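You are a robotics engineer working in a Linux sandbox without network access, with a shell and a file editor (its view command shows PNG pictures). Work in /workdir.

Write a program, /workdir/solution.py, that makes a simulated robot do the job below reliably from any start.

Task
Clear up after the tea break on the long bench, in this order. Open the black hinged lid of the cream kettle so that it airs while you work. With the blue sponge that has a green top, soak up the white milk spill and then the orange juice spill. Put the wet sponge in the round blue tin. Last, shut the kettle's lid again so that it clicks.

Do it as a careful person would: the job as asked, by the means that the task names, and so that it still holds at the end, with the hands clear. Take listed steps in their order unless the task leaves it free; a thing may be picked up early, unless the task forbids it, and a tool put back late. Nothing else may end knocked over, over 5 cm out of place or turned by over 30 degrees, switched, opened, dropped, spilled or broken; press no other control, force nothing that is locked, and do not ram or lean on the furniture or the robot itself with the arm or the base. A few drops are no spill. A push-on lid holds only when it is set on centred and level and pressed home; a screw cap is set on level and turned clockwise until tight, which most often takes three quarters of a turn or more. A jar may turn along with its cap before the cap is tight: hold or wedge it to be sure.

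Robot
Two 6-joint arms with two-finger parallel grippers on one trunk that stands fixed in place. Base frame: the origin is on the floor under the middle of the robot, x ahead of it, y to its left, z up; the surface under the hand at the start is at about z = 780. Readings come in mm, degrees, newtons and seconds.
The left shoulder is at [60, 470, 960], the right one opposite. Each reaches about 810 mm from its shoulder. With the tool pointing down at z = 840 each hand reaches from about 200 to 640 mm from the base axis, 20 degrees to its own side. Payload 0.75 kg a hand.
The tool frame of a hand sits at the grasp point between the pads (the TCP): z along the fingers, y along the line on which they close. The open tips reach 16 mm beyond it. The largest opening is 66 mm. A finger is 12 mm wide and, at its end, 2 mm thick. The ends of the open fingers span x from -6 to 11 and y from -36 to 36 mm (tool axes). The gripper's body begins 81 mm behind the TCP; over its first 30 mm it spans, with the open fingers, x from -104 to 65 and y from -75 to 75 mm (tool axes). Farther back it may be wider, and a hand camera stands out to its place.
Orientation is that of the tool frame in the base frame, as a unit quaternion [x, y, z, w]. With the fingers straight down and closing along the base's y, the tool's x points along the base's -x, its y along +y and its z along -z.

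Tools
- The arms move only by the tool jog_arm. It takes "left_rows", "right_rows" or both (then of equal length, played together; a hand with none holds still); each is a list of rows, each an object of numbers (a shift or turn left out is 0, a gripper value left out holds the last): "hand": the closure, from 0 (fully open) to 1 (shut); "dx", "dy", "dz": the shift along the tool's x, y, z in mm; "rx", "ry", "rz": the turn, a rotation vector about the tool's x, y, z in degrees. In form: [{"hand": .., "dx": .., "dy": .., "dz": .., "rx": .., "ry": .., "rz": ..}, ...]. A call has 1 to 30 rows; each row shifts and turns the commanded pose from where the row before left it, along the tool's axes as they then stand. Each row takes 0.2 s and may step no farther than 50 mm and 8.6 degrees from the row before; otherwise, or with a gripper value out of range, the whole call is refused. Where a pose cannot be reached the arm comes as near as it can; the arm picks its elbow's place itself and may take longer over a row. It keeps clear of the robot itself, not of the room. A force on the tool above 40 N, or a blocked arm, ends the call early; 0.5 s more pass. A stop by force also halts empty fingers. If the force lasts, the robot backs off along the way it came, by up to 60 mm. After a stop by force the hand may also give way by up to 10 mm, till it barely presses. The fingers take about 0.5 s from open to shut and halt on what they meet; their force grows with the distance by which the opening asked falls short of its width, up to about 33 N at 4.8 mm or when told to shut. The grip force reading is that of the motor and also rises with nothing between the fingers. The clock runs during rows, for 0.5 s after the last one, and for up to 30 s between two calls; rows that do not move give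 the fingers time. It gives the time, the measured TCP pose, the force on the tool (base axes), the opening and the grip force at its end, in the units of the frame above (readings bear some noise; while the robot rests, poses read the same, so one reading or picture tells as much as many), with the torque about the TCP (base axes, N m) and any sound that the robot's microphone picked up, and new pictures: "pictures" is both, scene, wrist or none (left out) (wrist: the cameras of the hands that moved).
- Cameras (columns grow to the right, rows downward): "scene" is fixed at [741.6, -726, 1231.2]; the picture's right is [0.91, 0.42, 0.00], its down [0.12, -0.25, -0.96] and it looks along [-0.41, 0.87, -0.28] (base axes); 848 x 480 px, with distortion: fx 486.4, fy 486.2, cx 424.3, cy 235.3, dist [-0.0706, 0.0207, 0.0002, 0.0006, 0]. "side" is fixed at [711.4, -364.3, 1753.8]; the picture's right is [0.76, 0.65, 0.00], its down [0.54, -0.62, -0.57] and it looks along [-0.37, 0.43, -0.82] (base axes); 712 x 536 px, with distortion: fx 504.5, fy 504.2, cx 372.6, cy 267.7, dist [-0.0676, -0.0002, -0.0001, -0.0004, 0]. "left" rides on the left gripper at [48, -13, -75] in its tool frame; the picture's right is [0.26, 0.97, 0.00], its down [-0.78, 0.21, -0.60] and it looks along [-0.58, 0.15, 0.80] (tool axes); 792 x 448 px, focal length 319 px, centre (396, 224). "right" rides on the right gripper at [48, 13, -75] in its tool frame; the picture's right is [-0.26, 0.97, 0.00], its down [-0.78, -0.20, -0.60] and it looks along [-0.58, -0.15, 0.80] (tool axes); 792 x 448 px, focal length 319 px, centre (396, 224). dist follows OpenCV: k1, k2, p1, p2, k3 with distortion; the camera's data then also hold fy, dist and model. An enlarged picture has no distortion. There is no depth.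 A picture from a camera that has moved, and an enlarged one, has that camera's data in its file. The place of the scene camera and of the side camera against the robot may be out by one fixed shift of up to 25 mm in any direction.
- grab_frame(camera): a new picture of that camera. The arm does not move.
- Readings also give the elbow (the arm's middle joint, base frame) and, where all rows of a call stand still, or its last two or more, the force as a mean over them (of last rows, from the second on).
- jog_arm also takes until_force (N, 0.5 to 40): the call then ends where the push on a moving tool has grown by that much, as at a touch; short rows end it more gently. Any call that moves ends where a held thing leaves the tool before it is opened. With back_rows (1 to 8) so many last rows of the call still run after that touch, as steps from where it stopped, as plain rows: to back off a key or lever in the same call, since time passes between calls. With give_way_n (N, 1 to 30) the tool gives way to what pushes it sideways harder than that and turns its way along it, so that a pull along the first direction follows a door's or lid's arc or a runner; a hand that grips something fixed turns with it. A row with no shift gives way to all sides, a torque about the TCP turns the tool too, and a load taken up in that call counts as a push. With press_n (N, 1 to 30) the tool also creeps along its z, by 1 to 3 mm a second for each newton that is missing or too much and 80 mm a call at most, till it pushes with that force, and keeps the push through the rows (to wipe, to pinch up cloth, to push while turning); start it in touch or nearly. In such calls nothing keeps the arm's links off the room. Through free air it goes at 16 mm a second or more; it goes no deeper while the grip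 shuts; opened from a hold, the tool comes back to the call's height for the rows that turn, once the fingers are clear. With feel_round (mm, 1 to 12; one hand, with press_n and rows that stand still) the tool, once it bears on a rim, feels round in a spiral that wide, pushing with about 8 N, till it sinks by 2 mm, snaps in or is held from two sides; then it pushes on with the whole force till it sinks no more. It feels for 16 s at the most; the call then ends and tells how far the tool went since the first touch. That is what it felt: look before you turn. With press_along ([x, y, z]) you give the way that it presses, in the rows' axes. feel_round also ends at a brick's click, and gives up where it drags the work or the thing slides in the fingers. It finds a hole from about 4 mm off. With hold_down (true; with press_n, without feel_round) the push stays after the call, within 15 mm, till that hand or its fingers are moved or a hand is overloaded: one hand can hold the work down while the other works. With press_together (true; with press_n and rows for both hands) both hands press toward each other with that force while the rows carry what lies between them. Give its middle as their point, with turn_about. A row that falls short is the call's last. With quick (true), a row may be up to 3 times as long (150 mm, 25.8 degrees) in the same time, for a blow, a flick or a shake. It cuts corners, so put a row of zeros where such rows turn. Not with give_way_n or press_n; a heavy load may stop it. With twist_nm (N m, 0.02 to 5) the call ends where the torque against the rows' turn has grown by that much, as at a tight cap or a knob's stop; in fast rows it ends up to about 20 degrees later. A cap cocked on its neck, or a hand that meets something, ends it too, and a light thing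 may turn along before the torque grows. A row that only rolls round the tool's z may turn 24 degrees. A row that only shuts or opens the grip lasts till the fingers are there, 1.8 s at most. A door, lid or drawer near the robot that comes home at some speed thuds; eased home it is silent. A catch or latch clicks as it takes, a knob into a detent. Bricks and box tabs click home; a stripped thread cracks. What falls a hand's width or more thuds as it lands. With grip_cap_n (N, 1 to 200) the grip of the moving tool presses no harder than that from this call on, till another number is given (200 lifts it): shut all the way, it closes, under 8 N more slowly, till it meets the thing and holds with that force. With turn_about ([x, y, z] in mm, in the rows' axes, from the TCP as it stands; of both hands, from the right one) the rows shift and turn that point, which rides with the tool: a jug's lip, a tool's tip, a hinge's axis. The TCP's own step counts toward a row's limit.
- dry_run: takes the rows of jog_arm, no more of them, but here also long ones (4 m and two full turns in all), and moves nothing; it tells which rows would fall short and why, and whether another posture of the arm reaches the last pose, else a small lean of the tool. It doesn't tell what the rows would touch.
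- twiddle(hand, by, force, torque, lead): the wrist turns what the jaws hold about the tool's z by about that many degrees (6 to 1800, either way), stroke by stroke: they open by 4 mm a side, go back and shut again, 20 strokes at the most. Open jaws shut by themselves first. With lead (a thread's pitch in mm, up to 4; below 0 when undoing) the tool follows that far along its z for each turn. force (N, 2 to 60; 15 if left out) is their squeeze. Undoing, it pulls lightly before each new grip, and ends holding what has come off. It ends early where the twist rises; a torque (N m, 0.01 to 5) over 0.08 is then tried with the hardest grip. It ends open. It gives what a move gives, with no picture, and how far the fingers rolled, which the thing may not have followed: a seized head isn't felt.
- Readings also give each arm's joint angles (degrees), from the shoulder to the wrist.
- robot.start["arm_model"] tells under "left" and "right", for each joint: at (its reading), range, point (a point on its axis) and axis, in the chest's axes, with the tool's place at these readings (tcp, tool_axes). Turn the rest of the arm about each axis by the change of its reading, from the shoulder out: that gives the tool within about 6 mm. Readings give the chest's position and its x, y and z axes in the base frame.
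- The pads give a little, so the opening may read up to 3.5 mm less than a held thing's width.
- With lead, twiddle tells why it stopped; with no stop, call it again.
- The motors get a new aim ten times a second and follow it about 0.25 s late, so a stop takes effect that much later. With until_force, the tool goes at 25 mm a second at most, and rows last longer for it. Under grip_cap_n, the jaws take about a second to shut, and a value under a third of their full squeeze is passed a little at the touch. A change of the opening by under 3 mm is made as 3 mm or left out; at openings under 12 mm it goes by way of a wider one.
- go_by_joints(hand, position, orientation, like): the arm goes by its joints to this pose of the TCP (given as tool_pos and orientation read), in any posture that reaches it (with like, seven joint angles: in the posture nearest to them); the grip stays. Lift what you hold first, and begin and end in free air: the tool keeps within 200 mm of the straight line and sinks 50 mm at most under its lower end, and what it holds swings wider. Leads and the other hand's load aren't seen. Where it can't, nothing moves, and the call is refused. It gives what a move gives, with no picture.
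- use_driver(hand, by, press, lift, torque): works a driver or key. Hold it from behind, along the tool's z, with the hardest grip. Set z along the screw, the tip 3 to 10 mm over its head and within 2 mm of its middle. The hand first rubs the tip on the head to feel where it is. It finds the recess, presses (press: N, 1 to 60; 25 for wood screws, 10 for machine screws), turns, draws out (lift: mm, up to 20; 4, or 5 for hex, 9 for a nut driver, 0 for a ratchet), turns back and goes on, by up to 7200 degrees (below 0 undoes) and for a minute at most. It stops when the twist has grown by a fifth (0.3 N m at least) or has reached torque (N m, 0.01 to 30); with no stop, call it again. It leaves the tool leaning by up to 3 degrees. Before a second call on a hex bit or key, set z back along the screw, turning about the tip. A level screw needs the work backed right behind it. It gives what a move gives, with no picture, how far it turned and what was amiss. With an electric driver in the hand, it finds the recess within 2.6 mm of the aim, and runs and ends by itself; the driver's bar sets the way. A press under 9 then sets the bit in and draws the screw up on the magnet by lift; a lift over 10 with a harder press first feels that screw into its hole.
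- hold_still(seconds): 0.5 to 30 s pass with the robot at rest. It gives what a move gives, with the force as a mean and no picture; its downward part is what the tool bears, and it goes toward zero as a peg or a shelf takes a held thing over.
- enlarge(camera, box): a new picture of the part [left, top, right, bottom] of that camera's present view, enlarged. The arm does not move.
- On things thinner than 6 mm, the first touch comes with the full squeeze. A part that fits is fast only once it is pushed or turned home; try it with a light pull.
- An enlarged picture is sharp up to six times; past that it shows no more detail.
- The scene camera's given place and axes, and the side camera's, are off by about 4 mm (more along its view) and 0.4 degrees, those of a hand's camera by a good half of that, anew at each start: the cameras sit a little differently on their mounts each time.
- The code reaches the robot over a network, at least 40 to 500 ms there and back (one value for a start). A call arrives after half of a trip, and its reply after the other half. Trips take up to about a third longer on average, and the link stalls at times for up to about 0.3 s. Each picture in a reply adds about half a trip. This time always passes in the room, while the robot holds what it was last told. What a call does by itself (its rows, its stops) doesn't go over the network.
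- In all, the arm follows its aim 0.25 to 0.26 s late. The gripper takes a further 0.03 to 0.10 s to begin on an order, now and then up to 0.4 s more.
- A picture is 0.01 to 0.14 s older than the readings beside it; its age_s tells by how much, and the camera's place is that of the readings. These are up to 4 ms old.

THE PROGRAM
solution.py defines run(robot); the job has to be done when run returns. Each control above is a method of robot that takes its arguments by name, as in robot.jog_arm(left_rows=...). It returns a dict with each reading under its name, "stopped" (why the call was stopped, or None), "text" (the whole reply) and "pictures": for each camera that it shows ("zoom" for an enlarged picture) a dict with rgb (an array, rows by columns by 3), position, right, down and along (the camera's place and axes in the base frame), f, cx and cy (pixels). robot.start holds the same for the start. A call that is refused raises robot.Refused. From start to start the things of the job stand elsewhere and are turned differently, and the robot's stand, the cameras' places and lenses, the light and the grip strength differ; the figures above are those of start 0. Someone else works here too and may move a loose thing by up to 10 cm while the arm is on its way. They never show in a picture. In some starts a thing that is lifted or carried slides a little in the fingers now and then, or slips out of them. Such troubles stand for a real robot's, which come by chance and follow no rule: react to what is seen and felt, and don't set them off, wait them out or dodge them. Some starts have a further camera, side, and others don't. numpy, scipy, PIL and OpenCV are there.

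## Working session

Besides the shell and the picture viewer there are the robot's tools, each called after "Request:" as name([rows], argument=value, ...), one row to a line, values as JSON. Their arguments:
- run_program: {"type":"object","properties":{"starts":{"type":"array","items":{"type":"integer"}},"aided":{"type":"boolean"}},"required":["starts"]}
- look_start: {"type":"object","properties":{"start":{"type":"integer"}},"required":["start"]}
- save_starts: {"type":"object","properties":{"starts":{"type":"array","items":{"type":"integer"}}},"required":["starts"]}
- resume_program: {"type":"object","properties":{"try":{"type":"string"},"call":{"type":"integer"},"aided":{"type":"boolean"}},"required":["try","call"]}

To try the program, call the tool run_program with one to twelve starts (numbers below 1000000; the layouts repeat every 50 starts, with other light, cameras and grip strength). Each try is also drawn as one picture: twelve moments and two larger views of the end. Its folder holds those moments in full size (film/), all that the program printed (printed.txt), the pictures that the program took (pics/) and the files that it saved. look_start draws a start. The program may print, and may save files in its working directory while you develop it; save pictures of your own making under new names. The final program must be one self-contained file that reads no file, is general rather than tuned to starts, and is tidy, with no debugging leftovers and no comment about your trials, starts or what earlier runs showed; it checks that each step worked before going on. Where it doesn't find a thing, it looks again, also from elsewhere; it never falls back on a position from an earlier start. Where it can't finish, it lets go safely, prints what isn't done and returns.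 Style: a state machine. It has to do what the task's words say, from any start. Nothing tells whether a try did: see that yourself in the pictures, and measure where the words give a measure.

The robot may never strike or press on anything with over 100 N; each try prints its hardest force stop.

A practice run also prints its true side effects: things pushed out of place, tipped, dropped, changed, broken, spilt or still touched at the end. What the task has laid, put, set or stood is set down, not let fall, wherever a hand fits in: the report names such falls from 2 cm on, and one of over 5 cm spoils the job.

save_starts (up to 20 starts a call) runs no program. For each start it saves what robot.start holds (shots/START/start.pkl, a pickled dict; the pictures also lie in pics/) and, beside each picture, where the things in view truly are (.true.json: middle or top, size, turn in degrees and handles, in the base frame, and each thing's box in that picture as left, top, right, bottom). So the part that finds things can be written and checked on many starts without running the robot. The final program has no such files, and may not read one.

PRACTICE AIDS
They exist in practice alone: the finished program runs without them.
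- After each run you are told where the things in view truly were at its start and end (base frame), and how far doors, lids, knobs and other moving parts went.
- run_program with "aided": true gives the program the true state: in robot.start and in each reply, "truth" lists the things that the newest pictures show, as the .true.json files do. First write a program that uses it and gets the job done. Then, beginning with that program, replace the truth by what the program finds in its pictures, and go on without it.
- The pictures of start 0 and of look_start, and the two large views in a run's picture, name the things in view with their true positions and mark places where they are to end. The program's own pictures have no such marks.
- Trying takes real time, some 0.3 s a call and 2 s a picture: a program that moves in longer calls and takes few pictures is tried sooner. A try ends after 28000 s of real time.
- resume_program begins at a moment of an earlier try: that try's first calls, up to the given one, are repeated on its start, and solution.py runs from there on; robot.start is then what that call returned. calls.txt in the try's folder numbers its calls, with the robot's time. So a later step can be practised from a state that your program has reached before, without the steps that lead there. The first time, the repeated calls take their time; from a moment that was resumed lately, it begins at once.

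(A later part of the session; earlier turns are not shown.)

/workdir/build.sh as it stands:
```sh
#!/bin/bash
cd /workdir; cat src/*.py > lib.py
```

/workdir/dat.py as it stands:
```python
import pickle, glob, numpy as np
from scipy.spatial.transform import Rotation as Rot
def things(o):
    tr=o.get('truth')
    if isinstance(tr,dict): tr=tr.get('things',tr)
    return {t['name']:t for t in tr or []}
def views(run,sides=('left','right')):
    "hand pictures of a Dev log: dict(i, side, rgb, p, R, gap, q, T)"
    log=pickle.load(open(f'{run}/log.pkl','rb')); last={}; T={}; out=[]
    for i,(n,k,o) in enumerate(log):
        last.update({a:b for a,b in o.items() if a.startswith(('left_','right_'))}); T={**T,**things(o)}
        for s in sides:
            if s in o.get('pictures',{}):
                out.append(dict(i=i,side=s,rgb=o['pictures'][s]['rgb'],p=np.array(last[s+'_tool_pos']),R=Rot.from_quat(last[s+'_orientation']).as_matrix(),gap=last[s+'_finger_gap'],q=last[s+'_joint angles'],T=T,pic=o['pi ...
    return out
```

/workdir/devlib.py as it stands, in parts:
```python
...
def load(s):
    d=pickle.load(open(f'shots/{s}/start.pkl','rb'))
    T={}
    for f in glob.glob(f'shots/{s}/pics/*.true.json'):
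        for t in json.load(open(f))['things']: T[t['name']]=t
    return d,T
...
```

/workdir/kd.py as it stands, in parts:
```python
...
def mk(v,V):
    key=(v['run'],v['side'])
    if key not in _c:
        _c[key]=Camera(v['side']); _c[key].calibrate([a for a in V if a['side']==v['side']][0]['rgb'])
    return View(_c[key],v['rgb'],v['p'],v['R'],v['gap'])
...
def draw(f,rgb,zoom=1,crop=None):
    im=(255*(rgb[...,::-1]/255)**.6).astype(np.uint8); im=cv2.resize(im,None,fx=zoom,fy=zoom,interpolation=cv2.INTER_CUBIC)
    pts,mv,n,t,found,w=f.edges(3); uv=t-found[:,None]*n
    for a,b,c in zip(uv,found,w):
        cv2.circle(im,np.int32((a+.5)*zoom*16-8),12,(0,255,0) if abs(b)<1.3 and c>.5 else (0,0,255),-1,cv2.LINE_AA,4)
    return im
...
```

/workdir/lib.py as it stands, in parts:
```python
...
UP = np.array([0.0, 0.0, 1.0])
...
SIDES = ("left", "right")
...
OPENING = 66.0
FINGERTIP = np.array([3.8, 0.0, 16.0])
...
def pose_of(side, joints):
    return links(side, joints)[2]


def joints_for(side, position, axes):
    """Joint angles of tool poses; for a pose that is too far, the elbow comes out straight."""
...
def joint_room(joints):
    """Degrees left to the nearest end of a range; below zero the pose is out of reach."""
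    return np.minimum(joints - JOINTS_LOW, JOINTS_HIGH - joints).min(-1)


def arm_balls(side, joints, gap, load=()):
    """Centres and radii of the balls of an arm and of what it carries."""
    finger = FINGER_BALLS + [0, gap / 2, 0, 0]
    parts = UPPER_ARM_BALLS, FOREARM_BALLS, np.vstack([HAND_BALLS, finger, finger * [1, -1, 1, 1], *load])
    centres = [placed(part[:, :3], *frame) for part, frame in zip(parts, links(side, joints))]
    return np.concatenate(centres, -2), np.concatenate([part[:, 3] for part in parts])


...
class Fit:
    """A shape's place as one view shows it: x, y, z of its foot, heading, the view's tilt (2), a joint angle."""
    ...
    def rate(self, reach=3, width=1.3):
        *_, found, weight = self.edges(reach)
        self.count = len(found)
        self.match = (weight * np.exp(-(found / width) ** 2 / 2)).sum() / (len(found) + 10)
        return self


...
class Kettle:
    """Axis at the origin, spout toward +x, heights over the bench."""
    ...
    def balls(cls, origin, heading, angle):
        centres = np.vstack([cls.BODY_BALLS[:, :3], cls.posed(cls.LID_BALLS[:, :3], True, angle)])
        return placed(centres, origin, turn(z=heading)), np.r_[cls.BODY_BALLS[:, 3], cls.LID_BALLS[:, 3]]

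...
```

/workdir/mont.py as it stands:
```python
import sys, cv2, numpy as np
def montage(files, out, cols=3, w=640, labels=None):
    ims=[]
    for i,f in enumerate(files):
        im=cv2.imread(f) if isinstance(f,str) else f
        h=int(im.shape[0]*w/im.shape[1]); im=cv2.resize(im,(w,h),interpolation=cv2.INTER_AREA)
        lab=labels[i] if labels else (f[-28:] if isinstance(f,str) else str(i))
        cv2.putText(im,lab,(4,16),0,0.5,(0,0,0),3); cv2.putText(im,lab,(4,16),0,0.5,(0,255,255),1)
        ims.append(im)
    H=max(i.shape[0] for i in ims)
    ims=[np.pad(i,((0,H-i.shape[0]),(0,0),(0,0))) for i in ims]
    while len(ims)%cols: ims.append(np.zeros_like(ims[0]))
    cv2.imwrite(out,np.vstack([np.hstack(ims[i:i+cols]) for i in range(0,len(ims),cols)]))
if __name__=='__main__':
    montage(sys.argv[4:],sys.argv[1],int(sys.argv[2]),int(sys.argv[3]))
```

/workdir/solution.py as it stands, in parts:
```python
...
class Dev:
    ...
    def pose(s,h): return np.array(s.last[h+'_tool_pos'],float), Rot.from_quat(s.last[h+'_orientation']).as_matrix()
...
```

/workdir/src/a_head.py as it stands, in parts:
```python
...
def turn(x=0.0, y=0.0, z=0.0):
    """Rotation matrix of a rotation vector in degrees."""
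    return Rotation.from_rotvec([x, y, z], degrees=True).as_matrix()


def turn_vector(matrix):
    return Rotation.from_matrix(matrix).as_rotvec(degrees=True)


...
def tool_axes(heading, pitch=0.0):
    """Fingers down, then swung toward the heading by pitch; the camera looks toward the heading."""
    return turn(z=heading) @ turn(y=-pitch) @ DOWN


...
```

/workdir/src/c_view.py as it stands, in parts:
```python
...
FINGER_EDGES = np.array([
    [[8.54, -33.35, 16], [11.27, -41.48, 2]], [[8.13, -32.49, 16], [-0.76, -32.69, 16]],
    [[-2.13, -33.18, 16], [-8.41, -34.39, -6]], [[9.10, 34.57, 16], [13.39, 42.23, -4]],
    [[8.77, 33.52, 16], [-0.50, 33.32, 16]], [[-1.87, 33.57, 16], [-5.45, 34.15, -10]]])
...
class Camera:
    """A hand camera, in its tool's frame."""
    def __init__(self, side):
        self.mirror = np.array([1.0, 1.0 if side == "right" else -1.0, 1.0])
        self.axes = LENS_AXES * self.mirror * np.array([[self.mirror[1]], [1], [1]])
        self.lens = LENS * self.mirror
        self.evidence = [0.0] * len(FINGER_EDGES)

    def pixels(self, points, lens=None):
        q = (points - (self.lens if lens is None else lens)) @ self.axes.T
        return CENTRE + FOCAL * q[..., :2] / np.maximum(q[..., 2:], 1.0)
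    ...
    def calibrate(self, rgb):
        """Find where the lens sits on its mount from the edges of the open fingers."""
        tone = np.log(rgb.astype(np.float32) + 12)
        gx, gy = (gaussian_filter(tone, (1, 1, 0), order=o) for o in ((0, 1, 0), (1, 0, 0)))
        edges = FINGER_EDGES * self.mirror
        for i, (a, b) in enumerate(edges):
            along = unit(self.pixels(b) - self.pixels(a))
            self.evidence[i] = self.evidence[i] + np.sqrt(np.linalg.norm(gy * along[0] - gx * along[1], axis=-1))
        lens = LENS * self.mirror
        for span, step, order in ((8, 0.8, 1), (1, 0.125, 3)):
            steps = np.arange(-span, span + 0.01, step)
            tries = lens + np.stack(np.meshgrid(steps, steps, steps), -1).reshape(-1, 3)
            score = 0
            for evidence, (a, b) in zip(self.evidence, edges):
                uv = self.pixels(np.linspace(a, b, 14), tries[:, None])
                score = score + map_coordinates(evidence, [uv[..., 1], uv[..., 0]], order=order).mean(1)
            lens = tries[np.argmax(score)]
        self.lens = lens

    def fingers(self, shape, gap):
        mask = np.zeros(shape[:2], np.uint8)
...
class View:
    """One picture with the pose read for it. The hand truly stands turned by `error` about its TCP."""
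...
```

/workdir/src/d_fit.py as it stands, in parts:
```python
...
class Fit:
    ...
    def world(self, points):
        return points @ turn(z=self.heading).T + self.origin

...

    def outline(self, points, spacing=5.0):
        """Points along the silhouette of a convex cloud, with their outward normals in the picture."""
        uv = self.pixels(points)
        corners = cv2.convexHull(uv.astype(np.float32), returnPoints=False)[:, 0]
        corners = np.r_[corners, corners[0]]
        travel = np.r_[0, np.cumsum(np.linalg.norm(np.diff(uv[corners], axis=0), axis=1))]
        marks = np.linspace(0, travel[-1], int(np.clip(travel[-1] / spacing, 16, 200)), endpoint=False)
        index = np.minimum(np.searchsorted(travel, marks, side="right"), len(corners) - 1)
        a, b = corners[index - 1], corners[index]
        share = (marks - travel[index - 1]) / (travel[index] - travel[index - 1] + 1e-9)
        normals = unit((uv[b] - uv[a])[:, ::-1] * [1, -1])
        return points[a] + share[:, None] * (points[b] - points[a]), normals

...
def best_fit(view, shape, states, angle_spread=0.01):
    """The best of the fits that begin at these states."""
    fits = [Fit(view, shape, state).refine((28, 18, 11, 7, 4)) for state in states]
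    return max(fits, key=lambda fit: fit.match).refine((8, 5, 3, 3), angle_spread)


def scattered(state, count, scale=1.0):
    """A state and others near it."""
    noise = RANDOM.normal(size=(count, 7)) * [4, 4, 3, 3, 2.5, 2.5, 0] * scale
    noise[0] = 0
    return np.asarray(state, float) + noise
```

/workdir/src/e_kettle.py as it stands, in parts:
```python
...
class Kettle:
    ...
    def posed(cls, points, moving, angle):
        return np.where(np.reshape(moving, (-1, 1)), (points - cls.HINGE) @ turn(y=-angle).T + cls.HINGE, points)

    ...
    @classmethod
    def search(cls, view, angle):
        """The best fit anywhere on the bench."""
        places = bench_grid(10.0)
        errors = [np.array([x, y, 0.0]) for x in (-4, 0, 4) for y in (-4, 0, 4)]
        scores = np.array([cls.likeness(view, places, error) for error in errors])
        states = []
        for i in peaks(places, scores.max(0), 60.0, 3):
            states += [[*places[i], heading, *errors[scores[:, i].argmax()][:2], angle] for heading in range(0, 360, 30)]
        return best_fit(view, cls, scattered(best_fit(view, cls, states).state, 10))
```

```bash
cd /workdir && cat > src/h_room.py <<'E'


# ---------------------------------------------------------------- clearance and routes

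MARGIN = 40.0
PLATE_EDGE, PLATE_TOP = 190.0, 832.0
CLUTTER = 120.0


def ball_gaps(centres, others, radii):
    """Distance from each centre to the nearest of the other balls."""
    squares = (centres ** 2).sum(-1)[..., None] + (others ** 2).sum(-1) - 2 * centres @ others.T
    return (np.sqrt(np.maximum(squares, 0)) - radii).min(-1)


def corner_gap(a, b):
    """Distance from the quadrant where both coordinates are negative."""
    return np.hypot(np.maximum(a, 0), np.maximum(b, 0)) + np.minimum(np.maximum(a, b), 0)


class Room:
    """What has been seen so far, and how far an arm keeps from it."""

    def __init__(self, arms):
        self.arms = arms
        self.kettle = None
        self.tin = None
        self.cabinet = None
        self.sponge = None
        self.keep_dry = []

    def clearance(self, side, joints, gap=OPENING, load=(), ignore=()):
        centres, radii = arm_balls(side, joints, gap, load)
        x, y, z = np.moveaxis(centres, -1, 0)
        gaps = [z - BENCH + MARGIN / 2, corner_gap(x - PLATE_EDGE, z - PLATE_TOP)]
        if self.kettle is not None:
            origin, heading, angle = self.kettle[:3], self.kettle[3], self.kettle[6]
            ahead = (centres - origin) @ turn(z=heading)[:, 0]
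            gaps.append(corner_gap(ahead + 130, z - BENCH - CLUTTER))
            if "kettle" not in ignore:
                gaps.append(ball_gaps(centres, *Kettle.balls(origin, heading, angle)))
        if self.tin is not None and "tin" not in ignore:
            gaps.append(corner_gap(np.hypot(x - self.tin[0], y - self.tin[1]) - Tin.RADIUS, z - BENCH - Tin.HEIGHT))
        if self.cabinet is not None:
            gaps.append(corner_gap(self.cabinet[0] - x, self.cabinet[1] - y))
        if self.sponge is not None and "sponge" not in ignore:
            gaps.append(corner_gap(np.hypot(x - self.sponge[0], y - self.sponge[1]) - 50, z - BENCH - 32) + MARGIN / 2)
        if "arm" not in ignore:
            other = self.arms[SIDES[side == "left"]]
            gaps.append(ball_gaps(centres, *arm_balls(other.side, other.joints, other.gap)) - MARGIN / 2)
        return (np.min(gaps, 0) - radii).min(-1)

    def route(self, side, start, goal, gap, load):
        """A short way through joint space that keeps clear, or None. A load is kept low and off other spills."""
        share = np.linspace(0, 1, 31)[:, None]
        bends = np.sin(np.pi * share * [1, 2, 3])
        straight = start + share * (goal - start)
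        least = min(MARGIN / 2, *self.clearance(side, np.array([start, goal]), gap, load)) - 6

        def rated(shapes):
            paths = np.clip(straight + bends @ shapes, np.minimum(JOINTS_LOW, straight), np.maximum(JOINTS_HIGH, straight))
            clear = self.clearance(side, paths, gap, load)
            tool = pose_of(side, paths)[0]
            steps = np.linalg.norm(np.diff(tool, axis=-2), axis=-1) + np.linalg.norm(np.diff(paths, axis=-2), axis=-1)
            cost = (steps ** 2).sum(-1) ** 0.5 * 5.5 + 0.15 * (np.maximum(MARGIN - clear, 0) ** 2).sum(-1)
            if len(load):
                cost += 1.5 * np.maximum(tool[..., 2] - BENCH - 60, 0).mean(-1)
                for spot in self.keep_dry:
                    cost += 0.05 * (np.maximum(120 - np.linalg.norm(tool[..., :2] - spot[:2], axis=-1), 0) ** 2).sum(-1)
            return cost + 200 * np.maximum(least - clear.min(-1), 0), paths, clear.min(-1)

        best = np.zeros((3, 6))
        cost, path, clear = rated(best)
        if clear >= min(MARGIN, least + 26) and not len(load):
            return path
        for spread in (25, 25, 18, 12, 12, 8, 8, 5, 5, 3, 3, 2):
            shapes = best + RANDOM.normal(size=(70, 3, 6)) * spread * RANDOM.random((70, 1, 1)) * [[1], [0.4], [0.2]]
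            costs, paths, clears = rated(shapes)
            i = costs.argmin()
            if costs[i] < cost:
                best, cost, path, clear = shapes[i], costs[i], paths[i], clears[i]
        return path if clear >= least else None
E
cat > src/i_arm.py <<'E'


# ---------------------------------------------------------------- moving an arm

class Trouble(Exception):
    """A step could not be carried out as planned."""


class Arm:
    """Turns joint paths into rows, leading each joint by the slack that its friction takes up."""
    SLACK = np.array([0.18, 0.85, 0.5, 0.15, 0.35, 0.2])

    def __init__(self, robot, side):
        self.robot, self.side = robot, side
        self.camera = Camera(side)
        self.bias = np.array([0.0, -0.3, 0.0, 0.0, -0.1, 0.0])
        self.load = ()
        self.sounds = []
        self.read(robot.start)
        self.aim = self.position, self.axes
        self.course, self.lead = self.joints, np.zeros(6)

    def read(self, reply):
        self.position = np.array(reply[f"{self.side}_tool_pos"], float)
        self.axes = Rotation.from_quat(reply[f"{self.side}_orientation"]).as_matrix()
        self.joints = joints_for(self.side, self.position, self.axes)
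        self.gap = reply[f"{self.side}_finger_gap"]
        self.sounds.append(str(reply.get("heard", "")))

    def jog(self, rows, **options):
        reply = self.robot.jog_arm(**{f"{self.side}_rows": rows}, **options)
        self.read(reply)
        if "commanded pose is now the measured" in reply["text"]:
            self.aim = self.position, self.axes
            self.course, self.lead = self.joints, np.zeros(6)
        return reply

    def grip(self, gap, rows=1, **options):
        """Open or shut the fingers where they are."""
        self.jog([{"hand": float(np.clip(1 - gap / OPENING, 0, 1))}] * rows, **options)

    def view(self, rgb):
        return View(self.camera, rgb, self.position, self.axes, self.gap)

    def look(self):
        rgb = self.jog([{"dx": 0.0}], pictures="wrist")["pictures"][self.side]["rgb"]
        if self.gap > OPENING - 0.5 and self.camera.pictures < 3:
            self.camera.calibrate(rgb)
        return self.view(rgb)

    def follow(self, path, step=38.0, touching=False):
        """Run along a joint path. Clear of contact, what is left over at its end corrects the later leads."""
        commands = [joints_for(self.side, *self.aim)]
        for target in path:
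            count = int(np.abs(target - self.course).max()) + 1
            for joints in np.linspace(self.course, target, count + 1)[1:]:
                self.lead = np.clip(self.lead + 8 * (joints - self.course), self.bias - self.SLACK, self.bias + self.SLACK)
                self.course = joints
                commands.append(joints + self.lead)
        aims = self.row_ends(np.array(commands), step)
        for first in range(0, len(aims), 30):
            rows = []
            for position, axes in aims[first:first + 30]:
                move = np.r_[(position - self.aim[0]) @ self.aim[1], turn_vector(self.aim[1].T @ axes)]
                rows.append(dict(zip(("dx", "dy", "dz", "rx", "ry", "rz"), move.tolist())))
                self.aim = position, axes
            stopped = self.jog(rows)["stopped"]
            if stopped:
                self.aim = self.position, self.axes
                self.course, self.lead = self.joints, np.zeros(6)
                raise Trouble(f"the {self.side} arm {stopped}")
        if not touching:
            self.bias = np.clip(self.bias + 0.6 * (self.course - self.joints), -2.5, 2.5)
            self.course, self.lead = self.joints, commands[-1] - self.joints

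    def row_ends(self, commands, step):
        """Poses along the commanded joint path, a row apart and closer together toward its end."""
        positions, axes = pose_of(self.side, commands)
        turns = np.degrees(Rotation.from_matrix(np.swapaxes(axes[:-1], 1, 2) @ axes[1:]).magnitude())
        shifts = np.linalg.norm(np.diff(positions, axis=0), axis=1)
        effort = np.r_[0, np.cumsum(np.maximum(shifts / step, turns / min(7.5, step / 3)) + 1e-6)]
        marks = np.linspace(0, effort[-1], int(effort[-1]) + 2)[1:]
        if len(marks) > 2:
            marks = np.insert(marks, -1, marks[-1] - marks[0] / 3)
        return list(zip(*pose_of(self.side, np.stack([np.interp(marks, effort, q) for q in commands.T], 1))))

    def through(self, poses, step=20.0, touching=False):
        """Straight lines through these tool poses."""
        position, axes = pose_of(self.side, self.course)
        path = []
        for end, end_axes in poses:
            swing = turn_vector(end_axes @ axes.T)
            count = int(max(np.linalg.norm(end - position) / 10, np.linalg.norm(swing) / 3)) + 1
            path += [joints_for(self.side, position + share * (end - position), turn(*swing * share) @ axes)
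                     for share in np.linspace(0, 1, count + 1)[1:]]
            position, axes = end, end_axes
        if joint_room(np.array(path)).min() < min(joint_room(self.course), 0) - 7:
            raise Trouble(f"the {self.side} arm does not reach that far")
        self.follow(path, step, touching)

    def settle(self, position, axes, tolerance=1.0, step=20.0):
        """Go straight to a pose in free air and correct until the readings agree with it."""
        for _ in range(4):
            self.through([(position, axes)], step)
            if np.linalg.norm(self.position - position) < tolerance:
                break

    def back_off(self, distance, lift=0.0):
        position, axes = pose_of(self.side, self.course)
        self.through([(position - distance * axes[:, 2] + lift * UP, axes)])
E
python - <<'E'
s=open('/workdir/src/c_view.py').read()
s=s.replace('''len(FINGER_EDGES)

''','''len(FINGER_EDGES)
        self.pictures = 0

''').replace('''        self.lens = lens
''','''        self.lens = lens
        self.pictures += 1
''')
open('/workdir/src/c_view.py','w').write(s)
E
grep -n "heard" -r runs/006_start0/calls.txt | head -3; python - <<'E'
import pickle
log=pickle.load(open('/workdir/runs/006_start0/log.pkl','rb'))
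print([k for k in log[35][2]]); print(log[41][2]['text'][:700]); print(log[41][2]['stopped'])
E
```

```text
['stopped', 'text', 'clock', 'left_tool_pos', 'left_orientation', 'left_force', 'left_wrist_torque', 'left_finger_gap', 'left_gripper_force', 'left_joint angles', 'left_elbow', 'right_tool_pos', 'right_orientation', 'right_force', 'right_wrist_torque', 'right_finger_gap', 'right_gripper_force', 'right_joint angles', 'right_elbow', "right joints allow a turn about the tool's z of", 'chest position', 'chest axes', 'heard', 'truth', 'pictures']
clock: 73.0
left_tool_pos: [300.2, 469.8, 1182.5]
left_orientation: [-0.002, 1.0, -0.002, -0.003]
left_force: [0.4, 0.1, -0.1]
left_wrist_torque: [0.03, 0.01, 0.05]
left_finger_gap: 66.0
left_gripper_force: 0.0
left_joint angles: [-0.1, -17.6, 0.0, 84.4, 0.3, 113.7, 0.1]
left_elbow: [26.2, 470.1, 1264.2]
right_tool_pos: [382.9, -234.4, 1020.5]
right_orientation: [0.702, 0.703, 0.099, -0.057]
right_force: [-1.8, -3.0, -2.2]
right_wrist_torque: [0.26, -0.22, -0.04]
right_finger_gap: 0.0
right_gripper_force: 0.1
right_joint angles: [31.6, 1.7, 0.0, 96.5, 9.5, 72.3, 119.4]
right_elbow: [118.0, -434.0, 1257.9]
right joints allow a turn about the tool's z of: [50.0, -290.0]
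chest position: [0.0, -
stopped in row 2 (right hand): the force on the tool passed its limit at 41 N (the readings are from after the stop); the commanded pose is now the measured one
```

```bash
cd /workdir && python - <<'E'
s=open('/workdir/src/d_fit.py').read()
s=s.replace('''    def outline(self''','''    def reading(self, position, axes):
        """What the arm will read when the tool stands at this pose in the shape's frame."""
        return self.world(position), turn(*-self.error) @ turn(z=self.heading) @ axes

    def fingertip(self):
        tip = self.view.position + self.view.axes(self.error) @ FINGERTIP
        return (tip - self.origin) @ turn(z=self.heading)

    def outline(self''')
open('/workdir/src/d_fit.py','w').write(s)
s=open('/workdir/src/e_kettle.py').read()
s=s.replace('''    def search(cls, view, angle):''','''    def search(cls, view, angles):''').replace('''[:2], angle] for heading in range(0, 360, 30)]
        return best_fit(view, cls, scattered(best_fit(view, cls, states).state, 10))
''','''[:2], angle]
                       for heading in range(0, 360, 30) for angle in angles]
        return best_fit(view, cls, scattered(best_fit(view, cls, states).state, 10), 3.0)

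    @classmethod
    def knob_pose(cls, angle, back=0.0):
        """The grip on the knob, closing along the hinge; the hand leans over as the lid rises."""
        axes = tool_axes(180, -min(65.0, 10 + 0.7 * angle))
        return cls.posed(cls.KNOB, True, angle)[0] - (8 + back) * axes[:, 2], axes

    @classmethod
    def spout_pose(cls, facing, back=0.0, lever=0.0):
        """Fingertips in the spout, under the lid's front edge; `lever` rocks them over the spout's lip."""
        axes = turn(y=22) @ tool_axes(facing, 8)
        position = np.array([43.5, 0.0, 186.0]) - axes @ FINGERTIP - back * axes[:, 2]
        lip = np.array([69.0, 0.0, cls.RIM])
        return lip + turn(y=lever) @ (position - lip), turn(y=lever) @ axes
''')
open('/workdir/src/e_kettle.py','w').write(s)
E
cat > src/g_tin.py <<'E'


# ---------------------------------------------------------------- the tin

class Tin:
    RADIUS, HEIGHT, FLOOR = 89.0, 85.0, 7.0
E
cat > src/m_job.py <<'E'


# ---------------------------------------------------------------- the job

LID_OPEN = 80.0
LOOKOUTS = {"right": [(330, -300, 0), (280, -150, 20), (280, -430, -10)], "left": [(300, 250, -30), (300, 80, -30)]}


class Job:
    def __init__(self, robot):
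        self.arms = {side: Arm(robot, side) for side in SIDES}
        self.room = Room(self.arms)
        self.first_views = {}
        for side, arm in self.arms.items():
            arm.camera.calibrate(robot.start["pictures"][side]["rgb"])
            self.first_views[side] = arm.view(robot.start["pictures"][side]["rgb"])
        self.lid_arm = None
        self.levered = 0

    def travel(self, arm, position, axes):
        goal = joints_for(arm.side, position, axes)
        path = self.room.route(arm.side, arm.course, goal, arm.gap, arm.load) if joint_room(goal) > -3 else None
        if path is None:
            raise Trouble(f"the {arm.side} arm has no clear way")
        arm.follow(path, 30.0 if len(arm.load) else 40.0)

    def kettle_pose(self, position, axes):
        spin = turn(z=self.room.kettle[3])
        return self.room.kettle[:3] + spin @ position, spin @ axes

    def kettle_in(self, view, angles):
        """The kettle in this view, sought where it was and then everywhere."""
        fit = None
        if self.room.kettle is not None:
            states = [scattered([*self.room.kettle[:4], 0, 0, angle], 16) for angle in angles]
            fit = best_fit(view, Kettle, np.vstack(states), 3.0)
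            fit = best_fit(view, Kettle, scattered(fit.state, 8, 0.6), 3.0)
        if fit is None or fit.match < 0.55:
            fit = Kettle.search(view, angles)
        if fit.match < 0.55 or fit.count < 110:
            return None
        self.room.kettle = fit.state.copy()
        return fit

    def see_kettle(self, arm, angles):
        fit = self.kettle_in(arm.look(), angles)
        if fit is None:
            raise Trouble("the kettle is not where it was")
        return fit

    def line_up(self, arm, pose, angles, tolerance):
        """Look and correct until the tool stands at this pose in the kettle's frame."""
        for _ in range(4):
            fit = self.see_kettle(arm, angles)
            position, axes = fit.reading(*pose(fit))
            if np.linalg.norm(position - arm.position) < tolerance and np.linalg.norm(turn_vector(axes @ arm.axes.T)) < 3:
                break
            arm.settle(position, axes)
        return fit

    def find_kettle(self):
        for side in ("right", "left"):
            if self.kettle_in(self.first_views[side], [0]):
                return "PRY_CATCH"
        raise Trouble("no kettle")

    def pry_catch(self):
        arm = self.lid_arm = self.arms["right"]
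        facing = max((-90, 90), key=lambda f: joint_room(joints_for(arm.side, *self.kettle_pose(*Kettle.spout_pose(f)))))
        self.travel(arm, *self.kettle_pose(*Kettle.spout_pose(facing, 70)))
        arm.grip(0, grip_cap_n=200)
        fit = self.see_kettle(arm, [0])
        arm.settle(*fit.reading(*Kettle.spout_pose(facing, 32)))
        fit = self.line_up(arm, lambda _: Kettle.spout_pose(facing, 32), [0], 2.0)
        arm.through([fit.reading(*Kettle.spout_pose(facing, -2))], 8, touching=True)
        tip = self.see_kettle(arm, [0]).fingertip()
        self.note("tip", tip)
        if tip[2] > Kettle.RIM - 5:
            raise Trouble("the fingertips did not get into the spout")
        arm.grip(21)
        reach = 17 + 4 * min(self.levered, 2)
        self.levered += 1
        arm.through([fit.reading(*Kettle.spout_pose(facing, -2, lever)) for lever in np.linspace(0, reach, 5)], 8, True)
        self.note("levered")
        arm.grip(0, 2)
        arm.through([fit.reading(*Kettle.spout_pose(facing, back, 5)) for back in (15, 45)], 12)
        if self.see_kettle(arm, [0, 3]).angle < 1.0:
            raise Trouble("the lid's catch still holds")
        return "RAISE_LID"

    def take_knob(self, angles):
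        arm = self.lid_arm
        self.travel(arm, *self.kettle_pose(*Kettle.knob_pose(self.room.kettle[6], 70)))
        arm.grip(OPENING)
        fit = self.see_kettle(arm, angles)
        arm.settle(*fit.reading(*Kettle.knob_pose(fit.angle, 30)))
        fit = self.line_up(arm, lambda seen: Kettle.knob_pose(seen.angle, 30), angles, 2.5)
        arm.settle(*fit.reading(*Kettle.knob_pose(fit.angle)), 1.5, 10)
        arm.grip(0, 2, grip_cap_n=15)
        self.note("knob", arm.gap)
        if not 15 < arm.gap < 28:
            raise Trouble("the fingers missed the knob")
        return fit

    def swing(self, fit, angle):
        arm = self.lid_arm
        arm.through([fit.reading(*Kettle.knob_pose(a)) for a in np.linspace(fit.angle, angle, 16)], 12, touching=True)
        self.note("swung", arm.gap)
        arm.grip(45)
        arm.back_off(40)
        self.room.kettle[6] = angle

    def raise_lid(self):
        self.swing(self.take_knob([3]), LID_OPEN)
        if self.see_kettle(self.lid_arm, [3, LID_OPEN]).angle < 65:
            raise Trouble("the lid did not stay open")
        return "SURVEY"

    def lower_lid(self):
        self.swing(self.take_knob([LID_OPEN]), 6)
        return "PRESS_LID"

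    def press_lid(self):
        arm = self.lid_arm
        arm.grip(0, grip_cap_n=200)
        axes = tool_axes(180, 0)

        def over_knob(height):
            return Kettle.KNOB + (5 + height) * UP - axes @ FINGERTIP, axes

        fit = self.line_up(arm, lambda _: over_knob(25), [3], 2.0)
        arm.sounds.clear()
        for depth in range(0, 30, 3):
            arm.through([fit.reading(*over_knob(-depth))], 8, touching=True)
            self.note("press", depth, arm.sounds[-1])
            if any("click" in sound for sound in arm.sounds):
                break
        arm.through([fit.reading(*over_knob(35))], 12)
        self.note("shut", self.see_kettle(arm, [0, 3]).angle)
        return "DONE"
E
mkdir -p dev; cat > dev/rec.py <<'E'


# ================================================================ development only
import pickle, time, traceback
np.set_printoptions(precision=1, suppress=True, linewidth=200)
class Rec:
    def __init__(s, robot):
        s.r=robot; s.start=robot.start; s.Refused=robot.Refused; s.log=[('start',{},robot.start)]; s.T={}; s.clock=0; s.take(robot.start)
    def take(s,o):
        tr=o.get('truth')
        if isinstance(tr,dict): tr=tr.get('things',tr)
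        s.T.update({t['name']:t for t in tr or []}); s.clock=o.get('clock',s.clock)
    def __getattr__(s,name):
        def f(**k):
            o=getattr(s.r,name)(**k); s.log.append((name,k,o)); s.take(o); return o
        return f
    def save(s): pickle.dump(s.log,open('log.pkl','wb'))
REC=[None]; FITS=[]
def short(*a): return ' '.join(f'{x:.2f}' if isinstance(x,float) else str(x) for x in a).replace('. ',' ').replace('.]',']').replace('  ',' ').replace('[ ','[')
def _note(self,*a):
    r=REC[0]; T=r.T; ex=''
    if 'kettle lid' in T and 'kettle' in T:
        if not hasattr(r,'k0'): r.k0=np.array(T['kettle']['centre'])
        ex=short('| lid',T['kettle lid']['now'],np.array(T['kettle']['centre'])-r.k0,round(T['kettle']['yaw']+90))
    print(f'[{len(r.log)-1}]',short(*a),ex)
Job.note=_note
_ki=Job.kettle_in
def _kettle_in(self,view,angles):
    f=_ki(self,view,angles); FITS.append((len(REC[0].log)-1,None if f is None else (f.state.copy(),f.match,f.count)))
    open('fits.txt','a').write(short(len(REC[0].log)-1,*(['none'] if f is None else [f.state,f.match,f.count,'tip',f.fingertip()]))+'\n')
    return f
Job.kettle_in=_kettle_in
E
cat > dev/d1.py <<'E'
def run(robot):
    r=REC[0]=Rec(robot)
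    try:
        job=Job(r)
        job.find_kettle(); job.pry_catch(); job.note('pried',job.room.kettle[6]); job.raise_lid(); job.note('raised',job.room.kettle[6])
        K=job.room.kettle[:3]
        R,L=job.arms['right'],job.arms['left']
        R.grip(66)
        job.travel(R,K+[-70,130,370],tool_axes(30,-15)); R.look()
        job.travel(R,K+[-20,200,330],tool_axes(60,-15)); R.look()
        job.travel(R,K+[60,110,370],tool_axes(0,-15)); R.look()
        job.travel(L,np.array([280,330,1130.]),tool_axes(-30,-15)); L.look()
        job.travel(L,np.array([260,230,1060.]),tool_axes(0,-15)); L.look()
        job.travel(L,np.array([300,470,1150.]),tool_axes(0,0))
        job.lower_lid(); job.press_lid()
    except Trouble as e: job.note('TROUBLE',e)
    finally: r.save()
E
cat > mk.sh <<'E'
#!/bin/bash
cd /workdir; ./build.sh
if [ -n "$1" ]; then cat src/*.py dev/rec.py dev/$1.py > solution.py; else cat src/*.py > solution.py; fi
python -m py_compile solution.py
E
chmod +x mk.sh; ./mk.sh d1
```

```text
(no output)
```

Request:
run_program(starts=[2,14,36], aided=true)

```text
start 2: the program crashed; ended at 24 s after 15 calls; force stops 0; side effects: kettle is still touched; kettle lid is still touched; picture: runs/011_start2/film.png
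truly, at the start (base frame, mm): kettle lid middle [381.0, -303.0, 979.0], turned to -0.0 degrees (shut 0.0, open 82.0); sponge middle [293.0, 196.0, 796.0]; biscuit tin middle [615.0, -114.0, 822.0], turned 87.0 degrees; kettle middle [380.0, -331.0, 878.0], turned -90.0 degrees; kettle switch middle [283.0, -355.0, 802.0], turned to -0.0 degrees (shut 0.0, open 14.0); old television middle [672.0, 590.0, 1272.0], turned -90.0 degrees
truly, at the end (base frame, mm): kettle lid middle [381.0, -303.0, 979.0], turned to -0.0 degrees (shut 0.0, open 82.0); sponge middle [293.0, 196.0, 796.0]; biscuit tin middle [615.0, -114.0, 822.0], turned 87.0 degrees; kettle middle [380.0, -331.0, 878.0], turned -90.0 degrees; kettle switch middle [283.0, -355.0, 802.0], turned to 0.0 degrees (shut 0.0, open 14.0); yellow pot middle [400.0, -490.0, 830.0], turned -180.0 degrees; old television middle [672.0, 590.0, 1272.0], turned -90.0 degrees
truly, parts that move: kettle lid turns from 0 (shut) to 82 (open) degrees: -0 at the start, -0 to -0 on the way, -0 at the end; kettle switch turns from 0 (shut) to 14 (open) degrees: -0 at the start, -0 to -0 on the way, 0 at the end
Traceback (most recent call last):
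  File "solution.py", line 847, in run
    job.find_kettle(); job.pry_catch(); job.note('pried',job.room.kettle[6]); job.raise_lid(); job.note('raised',job.room.kettle[6])
                       ~~~~~~~~~~~~~^^
  File "solution.py", line 747, in pry_catch
    self.note("tip", tip)
    ~~~~~~~~~^^^^^^^^^^^^
  File "solution.py", line 834, in _note
    ex=short('| lid',T['kettle lid']['now'],np.array(T['kettle']['centre'])-r.k0,round(T['kettle']['yaw']+90))
                                            ~~~~~~~~~~~~~~~~~~~~~~~~~~~~~~~^~~~~
TypeError: unsupported operand type(s) for -: 'float' and 'function'

start 14: the program crashed; ended at 21 s after 12 calls; force stops 0; side effects: kettle is still touched; kettle lid is still touched; picture: runs/011_start14/film.png
truly, at the start (base frame, mm): kettle lid middle [381.0, -403.0, 979.0], turned to -0.0 degrees (shut 0.0, open 82.0); sponge middle [294.0, 160.0, 796.0]; biscuit tin middle [636.0, -227.0, 822.0], turned -106.0 degrees; old television middle [672.0, 490.0, 1272.0], turned -90.0 degrees; kettle middle [380.0, -431.0, 878.0], turned -90.0 degrees; kettle switch middle [283.0, -455.0, 802.0], turned to -0.0 degrees (shut 0.0, open 14.0)
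truly, at the end (base frame, mm): kettle lid middle [381.0, -403.0, 979.0], turned to -0.0 degrees (shut 0.0, open 82.0); sponge middle [294.0, 160.0, 796.0]; biscuit tin middle [636.0, -227.0, 822.0], turned -106.0 degrees; kettle middle [380.0, -431.0, 878.0], turned -90.0 degrees; kettle switch middle [283.0, -455.0, 802.0], turned to 0.0 degrees (shut 0.0, open 14.0); yellow pot middle [400.0, -590.0, 830.0], turned -180.0 degrees; old television middle [672.0, 490.0, 1272.0], turned -90.0 degrees
truly, parts that move: kettle lid turns from 0 (shut) to 82 (open) degrees: -0 at the start, -0 to -0 on the way, -0 at the end; kettle switch turns from 0 (shut) to 14 (open) degrees: -0 at the start, -0 to -0 on the way, 0 at the end
Traceback (most recent call last):
  File "solution.py", line 847, in run
    job.find_kettle(); job.pry_catch(); job.note('pried',job.room.kettle[6]); job.raise_lid(); job.note('raised',job.room.kettle[6])
                       ~~~~~~~~~~~~~^^
  File "solution.py", line 747, in pry_catch
    self.note("tip", tip)
    ~~~~~~~~~^^^^^^^^^^^^
  File "solution.py", line 834, in _note
    ex=short('| lid',T['kettle lid']['now'],np.array(T['kettle']['centre'])-r.k0,round(T['kettle']['yaw']+90))
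                                            ~~~~~~~~~~~~~~~~~~~~~~~~~~~~~~~^~~~~
TypeError: unsupported operand type(s) for -: 'float' and 'function'

start 36: the program crashed; ended at 17 s after 9 calls; force stops 0; side effects: kettle lid is still touched; picture: runs/011_start36/film.png
truly, at the start (base frame, mm): kettle lid middle [330.0, -254.0, 979.0], turned to -0.0 degrees (shut 0.0, open 82.0); sponge middle [389.0, 244.0, 796.0]; biscuit tin middle [544.0, -79.0, 822.0], turned -6.0 degrees; kettle middle [330.0, -282.0, 878.0], turned -90.0 degrees; old television middle [623.0, 640.0, 1272.0], turned -90.0 degrees; kettle switch middle [233.0, -306.0, 802.0], turned to -0.0 degrees (shut 0.0, open 14.0); yellow pot middle [350.0, -440.0, 830.0], turned 180.0 degrees
truly, at the end (base frame, mm): kettle lid middle [330.0, -254.0, 979.0], turned to -0.0 degrees (shut 0.0, open 82.0); sponge middle [389.0, 244.0, 796.0]; biscuit tin middle [544.0, -79.0, 822.0], turned -6.0 degrees; kettle middle [330.0, -282.0, 878.0], turned -90.0 degrees; kettle switch middle [233.0, -306.0, 802.0], turned to 0.0 degrees (shut 0.0, open 14.0); yellow pot middle [350.0, -440.0, 830.0], turned 180.0 degrees; old television middle [623.0, 640.0, 1272.0], turned -90.0 degrees
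truly, parts that move: kettle lid turns from 0 (shut) to 82 (open) degrees: -0 at the start, -0 to -0 on the way, -0 at the end; kettle switch turns from 0 (shut) to 14 (open) degrees: -0 at the start, -0 to -0 on the way, 0 at the end
Traceback (most recent call last):
  File "solution.py", line 847, in run
    job.find_kettle(); job.pry_catch(); job.note('pried',job.room.kettle[6]); job.raise_lid(); job.note('raised',job.room.kettle[6])
                       ~~~~~~~~~~~~~^^
  File "solution.py", line 747, in pry_catch
    self.note("tip", tip)
    ~~~~~~~~~^^^^^^^^^^^^
  File "solution.py", line 834, in _note
    ex=short('| lid',T['kettle lid']['now'],np.array(T['kettle']['centre'])-r.k0,round(T['kettle']['yaw']+90))
                                            ~~~~~~~~~~~~~~~~~~~~~~~~~~~~~~~^~~~~
TypeError: unsupported operand type(s) for -: 'float' and 'function'
```

```bash
cd /workdir && sed -i "s/if not hasattr(r,'k0'): r.k0/if 'k0' not in r.__dict__: r.k0/" dev/rec.py && ./mk.sh d1 && cat runs/011_start2/fits.txt runs/011_start14/fits.txt runs/011_start36/fits.txt; cut -c1-150 runs/011_start2/calls.txt
```

```text
0 [390 -292.6 782.2  93.5  1.8  1.7  -1.4] 0.78 179 tip [88.3 104.4 363.1]
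3 [387.3 -294  786.5  95.3  2.9  1.6  -0.1] 0.77 179 tip [71.6  1.8 243.9]
8 [387.4 -295.2 786  96   2.6  1.7  -1.3] 0.75 179 tip [57.3  3.1 216.8]
13 [387.5 -295  785.8  96.3  2.7  1.8  -1.3] 0.73 178 tip [55.4  3.6 213.7]
15 [387 -295.5 785  94.9  3   2.8  -0.7] 0.76 157 tip [43.3  0.8 186.3]
0 [388.8 -402.2 786.6  86.5  2.3  -1.9  -2.7] 0.69 213 tip [52.5 152.6 382.4]
3 [385.5 -400.5 786.9  93.4  3.6  -1.4  -0.4] 0.73 183 tip [70.9 -3.8 245.2]
8 [385.4 -402.6 785.6  93.4  2.8  -2  -0.7] 0.74 177 tip [57.5  2.9 217.2]
10 [385.2 -402.8 785  93.2  2.9  -1.6  -0.5] 0.75 175 tip [55.7  4.4 215.6]
12 [385.3 -403.3 784.8  93.4  3.7  -0.1  -0.5] 0.73 151 tip [43.4  0.3 185.6]
0 [331.3 -243.2 780.2  90.3  -2.6  -0.3  0.1] 0.76 201 tip [43.4 42.4 364.8]
3 [328.8 -241.4 781.5  94.4  -2  -1.3  -0.6] 0.74 168 tip [69  2.1 246.8]
5 [326.4 -243.1 780.1  93.4  -2  -0.3  -0.6] 0.69 170 tip [56.6  2.9 216 ]
7 [326.3 -243  779.8  93.4  -2  -0.3  -0.6] 0.70 171 tip [55.2  4.7 215.1]
9 [326.5 -243.6 779  93.1  -1.8  0.3  -0.9] 0.77 142 tip [43.3  0.4 186.4]
1 5.1 s jog_arm
2 6.7 s jog_arm
3 7.7 s jog_arm
4 10.0 s jog_arm
5 11.0 s jog_arm
6 12.0 s jog_arm
7 13.0 s jog_arm
8 14.0 s jog_arm
9 15.7 s jog_arm
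10 16.8 s jog_arm
11 17.8 s jog_arm
12 18.9 s jog_arm
13 19.9 s jog_arm
14 22.8 s jog_arm
15 23.9 s jog_arm
```

Request:
run_program(starts=[2,14,36], aided=true)

```text
start 2: the program ran to its end; ended at 35 s after 18 calls; force stops 0; side effects: none; picture: runs/012_start2/film.png
truly, at the start (base frame, mm): kettle lid middle [381.0, -303.0, 979.0], turned to -0.0 degrees (shut 0.0, open 82.0); sponge middle [293.0, 196.0, 796.0]; biscuit tin middle [615.0, -114.0, 822.0], turned 87.0 degrees; kettle middle [380.0, -331.0, 878.0], turned -90.0 degrees; kettle switch middle [283.0, -355.0, 802.0], turned to -0.0 degrees (shut 0.0, open 14.0); old television middle [672.0, 590.0, 1272.0], turned -90.0 degrees
truly, at the end (base frame, mm): kettle lid middle [383.0, -315.0, 982.0], turned to 2.9 degrees (shut 0.0, open 82.0); sponge middle [293.0, 196.0, 796.0]; biscuit tin middle [615.0, -114.0, 822.0], turned 87.0 degrees; kettle middle [382.0, -343.0, 878.0], turned -90.0 degrees; kettle switch middle [286.0, -368.0, 802.0], turned to 0.0 degrees (shut 0.0, open 14.0); yellow pot middle [400.0, -490.0, 830.0], turned -180.0 degrees; old television middle [672.0, 590.0, 1272.0], turned -90.0 degrees
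truly, parts that move: kettle lid turns from 0 (shut) to 82 (open) degrees: -0 at the start, -0 to 7.3 on the way, 2.9 at the end; kettle switch turns from 0 (shut) to 14 (open) degrees: -0 at the start, -0 to -0 on the way, 0 at the end
[13] tip [43.3  1.9 186.3] | lid -0.00 [0 0 0] 0
[15] levered | lid 7.30 [0 -7 0] 2
[18] TROUBLE the lid's catch still holds | lid 2.90 [2 -12  0] 0

start 14: the program ran to its end; ended at 33 s after 15 calls; force stops 0; side effects: none; picture: runs/012_start14/film.png
truly, at the start (base frame, mm): kettle lid middle [381.0, -403.0, 979.0], turned to -0.0 degrees (shut 0.0, open 82.0); sponge middle [294.0, 160.0, 796.0]; biscuit tin middle [636.0, -227.0, 822.0], turned -106.0 degrees; old television middle [672.0, 490.0, 1272.0], turned -90.0 degrees; kettle middle [380.0, -431.0, 878.0], turned -90.0 degrees; kettle switch middle [283.0, -455.0, 802.0], turned to -0.0 degrees (shut 0.0, open 14.0)
truly, at the end (base frame, mm): kettle lid middle [380.0, -405.0, 982.0], turned to 2.9 degrees (shut 0.0, open 82.0); sponge middle [294.0, 160.0, 796.0]; biscuit tin middle [636.0, -227.0, 822.0], turned -106.0 degrees; kettle middle [380.0, -433.0, 878.0], turned -89.0 degrees; kettle switch middle [284.0, -459.0, 802.0], turned to 0.0 degrees (shut 0.0, open 14.0); yellow pot middle [400.0, -590.0, 830.0], turned -180.0 degrees; old television middle [672.0, 490.0, 1272.0], turned -90.0 degrees
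truly, parts that move: kettle lid turns from 0 (shut) to 82 (open) degrees: -0 at the start, -0 to 10.4 on the way, 2.9 at the end; kettle switch turns from 0 (shut) to 14 (open) degrees: -0 at the start, -0 to -0 on the way, 0 at the end
[10] tip [43.7 -0.9 186.1] | lid -0.00 [0 0 0] 0
[12] levered | lid 10.40 [0 -2 0] 1
[15] TROUBLE the lid's catch still holds | lid 2.90 [0 -2 0] 1

start 36: the program ran to its end; ended at 57 s after 27 calls; force stops 0; side effects: none; picture: runs/012_start36/film.png
truly, at the start (base frame, mm): kettle lid middle [330.0, -254.0, 979.0], turned to -0.0 degrees (shut 0.0, open 82.0); sponge middle [389.0, 244.0, 796.0]; biscuit tin middle [544.0, -79.0, 822.0], turned -6.0 degrees; kettle middle [330.0, -282.0, 878.0], turned -90.0 degrees; old television middle [623.0, 640.0, 1272.0], turned -90.0 degrees; kettle switch middle [233.0, -306.0, 802.0], turned to -0.0 degrees (shut 0.0, open 14.0); yellow pot middle [350.0, -440.0, 830.0], turned 180.0 degrees
truly, at the end (base frame, mm): kettle lid middle [329.0, -254.0, 982.0], turned to 2.9 degrees (shut 0.0, open 82.0); sponge middle [389.0, 244.0, 796.0]; biscuit tin middle [544.0, -79.0, 822.0], turned -6.0 degrees; kettle middle [329.0, -282.0, 878.0], turned -89.0 degrees; yellow pot middle [350.0, -440.0, 830.0], turned 180.0 degrees; kettle switch middle [233.0, -308.0, 802.0], turned to 0.0 degrees (shut 0.0, open 14.0); old television middle [623.0, 640.0, 1272.0], turned -90.0 degrees
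truly, parts that move: kettle lid turns from 0 (shut) to 82 (open) degrees: -0 at the start, -0 to 73.3 on the way, 2.9 at the end; kettle switch turns from 0 (shut) to 14 (open) degrees: -0 at the start, -0 to -0 on the way, 0 at the end
[7] tip [43.3 -0.3 185.9] | lid -0.00 [0 0 0] 0
[9] levered | lid 11.20 [-1 -1 0] 2
[12] pried 3.13 | lid 2.90 [-1 -1 0] 2
[23] knob 23.00 | lid 3.10 [0 0 0] 1
[24] swung 23.00 | lid 73.30 [-1 0 0] 1
[27] TROUBLE the lid did not stay open | lid 2.90 [-1 0 0] 1
```

```bash
cd /workdir && for s in 2 14 36; do echo s$s; cat runs/012_start$s/fits.txt; done; ls runs/012_start2/pics runs/012_start36/pics | grep png | tr '\n' ' '
```

```text
s2
0 [390 -292.6 782.2  93.5  1.8  1.7  -1.4] 0.78 179 tip [88.3 104.4 363.1]
3 [387.3 -294  786.5  95.3  2.9  1.6  -0.1] 0.77 179 tip [71.6  1.8 243.9]
7 [387.5 -295.4 785.2  94.9  2.2  1.3  -0.7] 0.77 180 tip [57  4.2 217.3]
11 [387.3 -295.4 785.7  96.2  2.7  1.9  -1.3] 0.74 179 tip [55.4  3.3 214.5]
13 [387.1 -295.5 784.9  94.3  3   2.7  -0.7] 0.75 157 tip [43.3  1.9 186.3]
18 [390 -304.8 787  94.4  2.7  1.2  -1.2] 0.70 201 tip [71.4 11.8 223 ]
s14
0 [388.8 -402.2 786.6  86.5  2.3  -1.9  -2.7] 0.69 213 tip [52.5 152.6 382.4]
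3 [385.2 -400.4 786.8  93.5  3.6  -1.4  -0.2] 0.72 182 tip [70.6 -3.8 245.1]
8 [385.5 -402.2 785.2  94.6  3.9  -0.6  -1.1] 0.73 176 tip [56.4  4.5 215.8]
10 [385.2 -403.3 785.2  93.4  3.9  0.4  -0.4] 0.70 153 tip [43.7 -0.9 186.1]
15 [387.4 -409.4 787.9  93.7  2  -1.4  -0.4] 0.69 189 tip [70.3  7.9 227 ]
s36
0 [331.3 -243.2 780.2  90.3  -2.6  -0.3  0.1] 0.76 201 tip [43.4 42.4 364.8]
3 [328.6 -241.4 781.4  94.2  -1.9  -1.3  -0.5] 0.74 167 tip [69.2  2.5 246.5]
5 [326.5 -242.7 779.9  93.2  -2  -0.2  -0.4] 0.70 168 tip [56.3  3.1 215.9]
7 [326.5 -243.4 778.9  92.8  -1.9  0.3  -0.8] 0.76 143 tip [43.3 -0.3 185.9]
12 [328.4 -241.8 779.4  98.1  -1.4  -1.8  3.1] 0.66 172 tip [63.1  3.4 226.8]
15 [328 -247.1 783.8  93.8  -2.9  1.1  1 ] 0.80 201 tip [4.7  0.2 284.4]
20 [328.3 -246.6 783.3  93.7  -2.6  1   2.4] 0.81 220 tip [13.4 -0.8 247.8]
27 [331.8 -250  783.9  89.6  0.9  3.9  2.2] 0.70 182 tip [-92.6 -1.2 289.6]
000_left.png 000_right.png 000_scene.png 000_side.png 004_right.png 009_right.png 014_right.png 016_right.png 023_right.png 000_left.png 000_right.png 000_scene.png 000_side.png 004_right.png 006_right.png 009_right.png 016_right.png 020_right.png 026_right.png 035_right.png 
```

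```bash
cd /workdir && cat > t2.py <<'E'
from kd import *
ims=[];lab=[]
for run,idx in (('runs/012_start2',(11,18)),('runs/012_start14',(15,)),('runs/012_start36',(12,20,27))):
    V=views(run)
    fits={int(l.split()[0]):np.array(l.split('[')[1].split(']')[0].split(),float) for l in open(run+'/fits.txt')}
    for v in V:
        if v['i'] in idx and v['side']=='right':
            w=mk(v,V); f=Fit(w,Kettle,fits[v['i']]).rate()
            prof=[]
            for a in (-1,0,1,2,3,4):
                g=best_fit(w,Kettle,scattered([*f.state[:6],a],6,.4)); prof.append(round(g.match,2))
            print(run,v['i'],v['T']['kettle lid']['now'],prof)
            im=draw(f,v['rgb'],2); ims.append(im[0:640,330:1250]); lab.append(f"{run[-7:]} {v['i']}")
montage(ims,'v/a.png',2,900,lab)
E
python t2.py
```

```text
runs/012_start2 11 -0.0 [np.float64(0.74), np.float64(0.73), np.float64(0.73), np.float64(0.72), np.float64(0.62), np.float64(0.59)]
runs/012_start2 18 2.9 [np.float64(0.69), np.float64(0.72), np.float64(0.77), np.float64(0.83), np.float64(0.74), np.float64(0.73)]
runs/012_start14 15 2.9 [np.float64(0.68), np.float64(0.69), np.float64(0.66), np.float64(0.68), np.float64(0.66), np.float64(0.64)]
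runs/012_start36 12 2.9 [np.float64(0.59), np.float64(0.64), np.float64(0.6), np.float64(0.73), np.float64(0.66), np.float64(0.7)]
runs/012_start36 20 2.9 [np.float64(0.78), np.float64(0.79), np.float64(0.8), np.float64(0.81), np.float64(0.8), np.float64(0.79)]
runs/012_start36 27 2.9 [np.float64(0.6), np.float64(0.63), np.float64(0.68), np.float64(0.7), np.float64(0.68), np.float64(0.66)]
```

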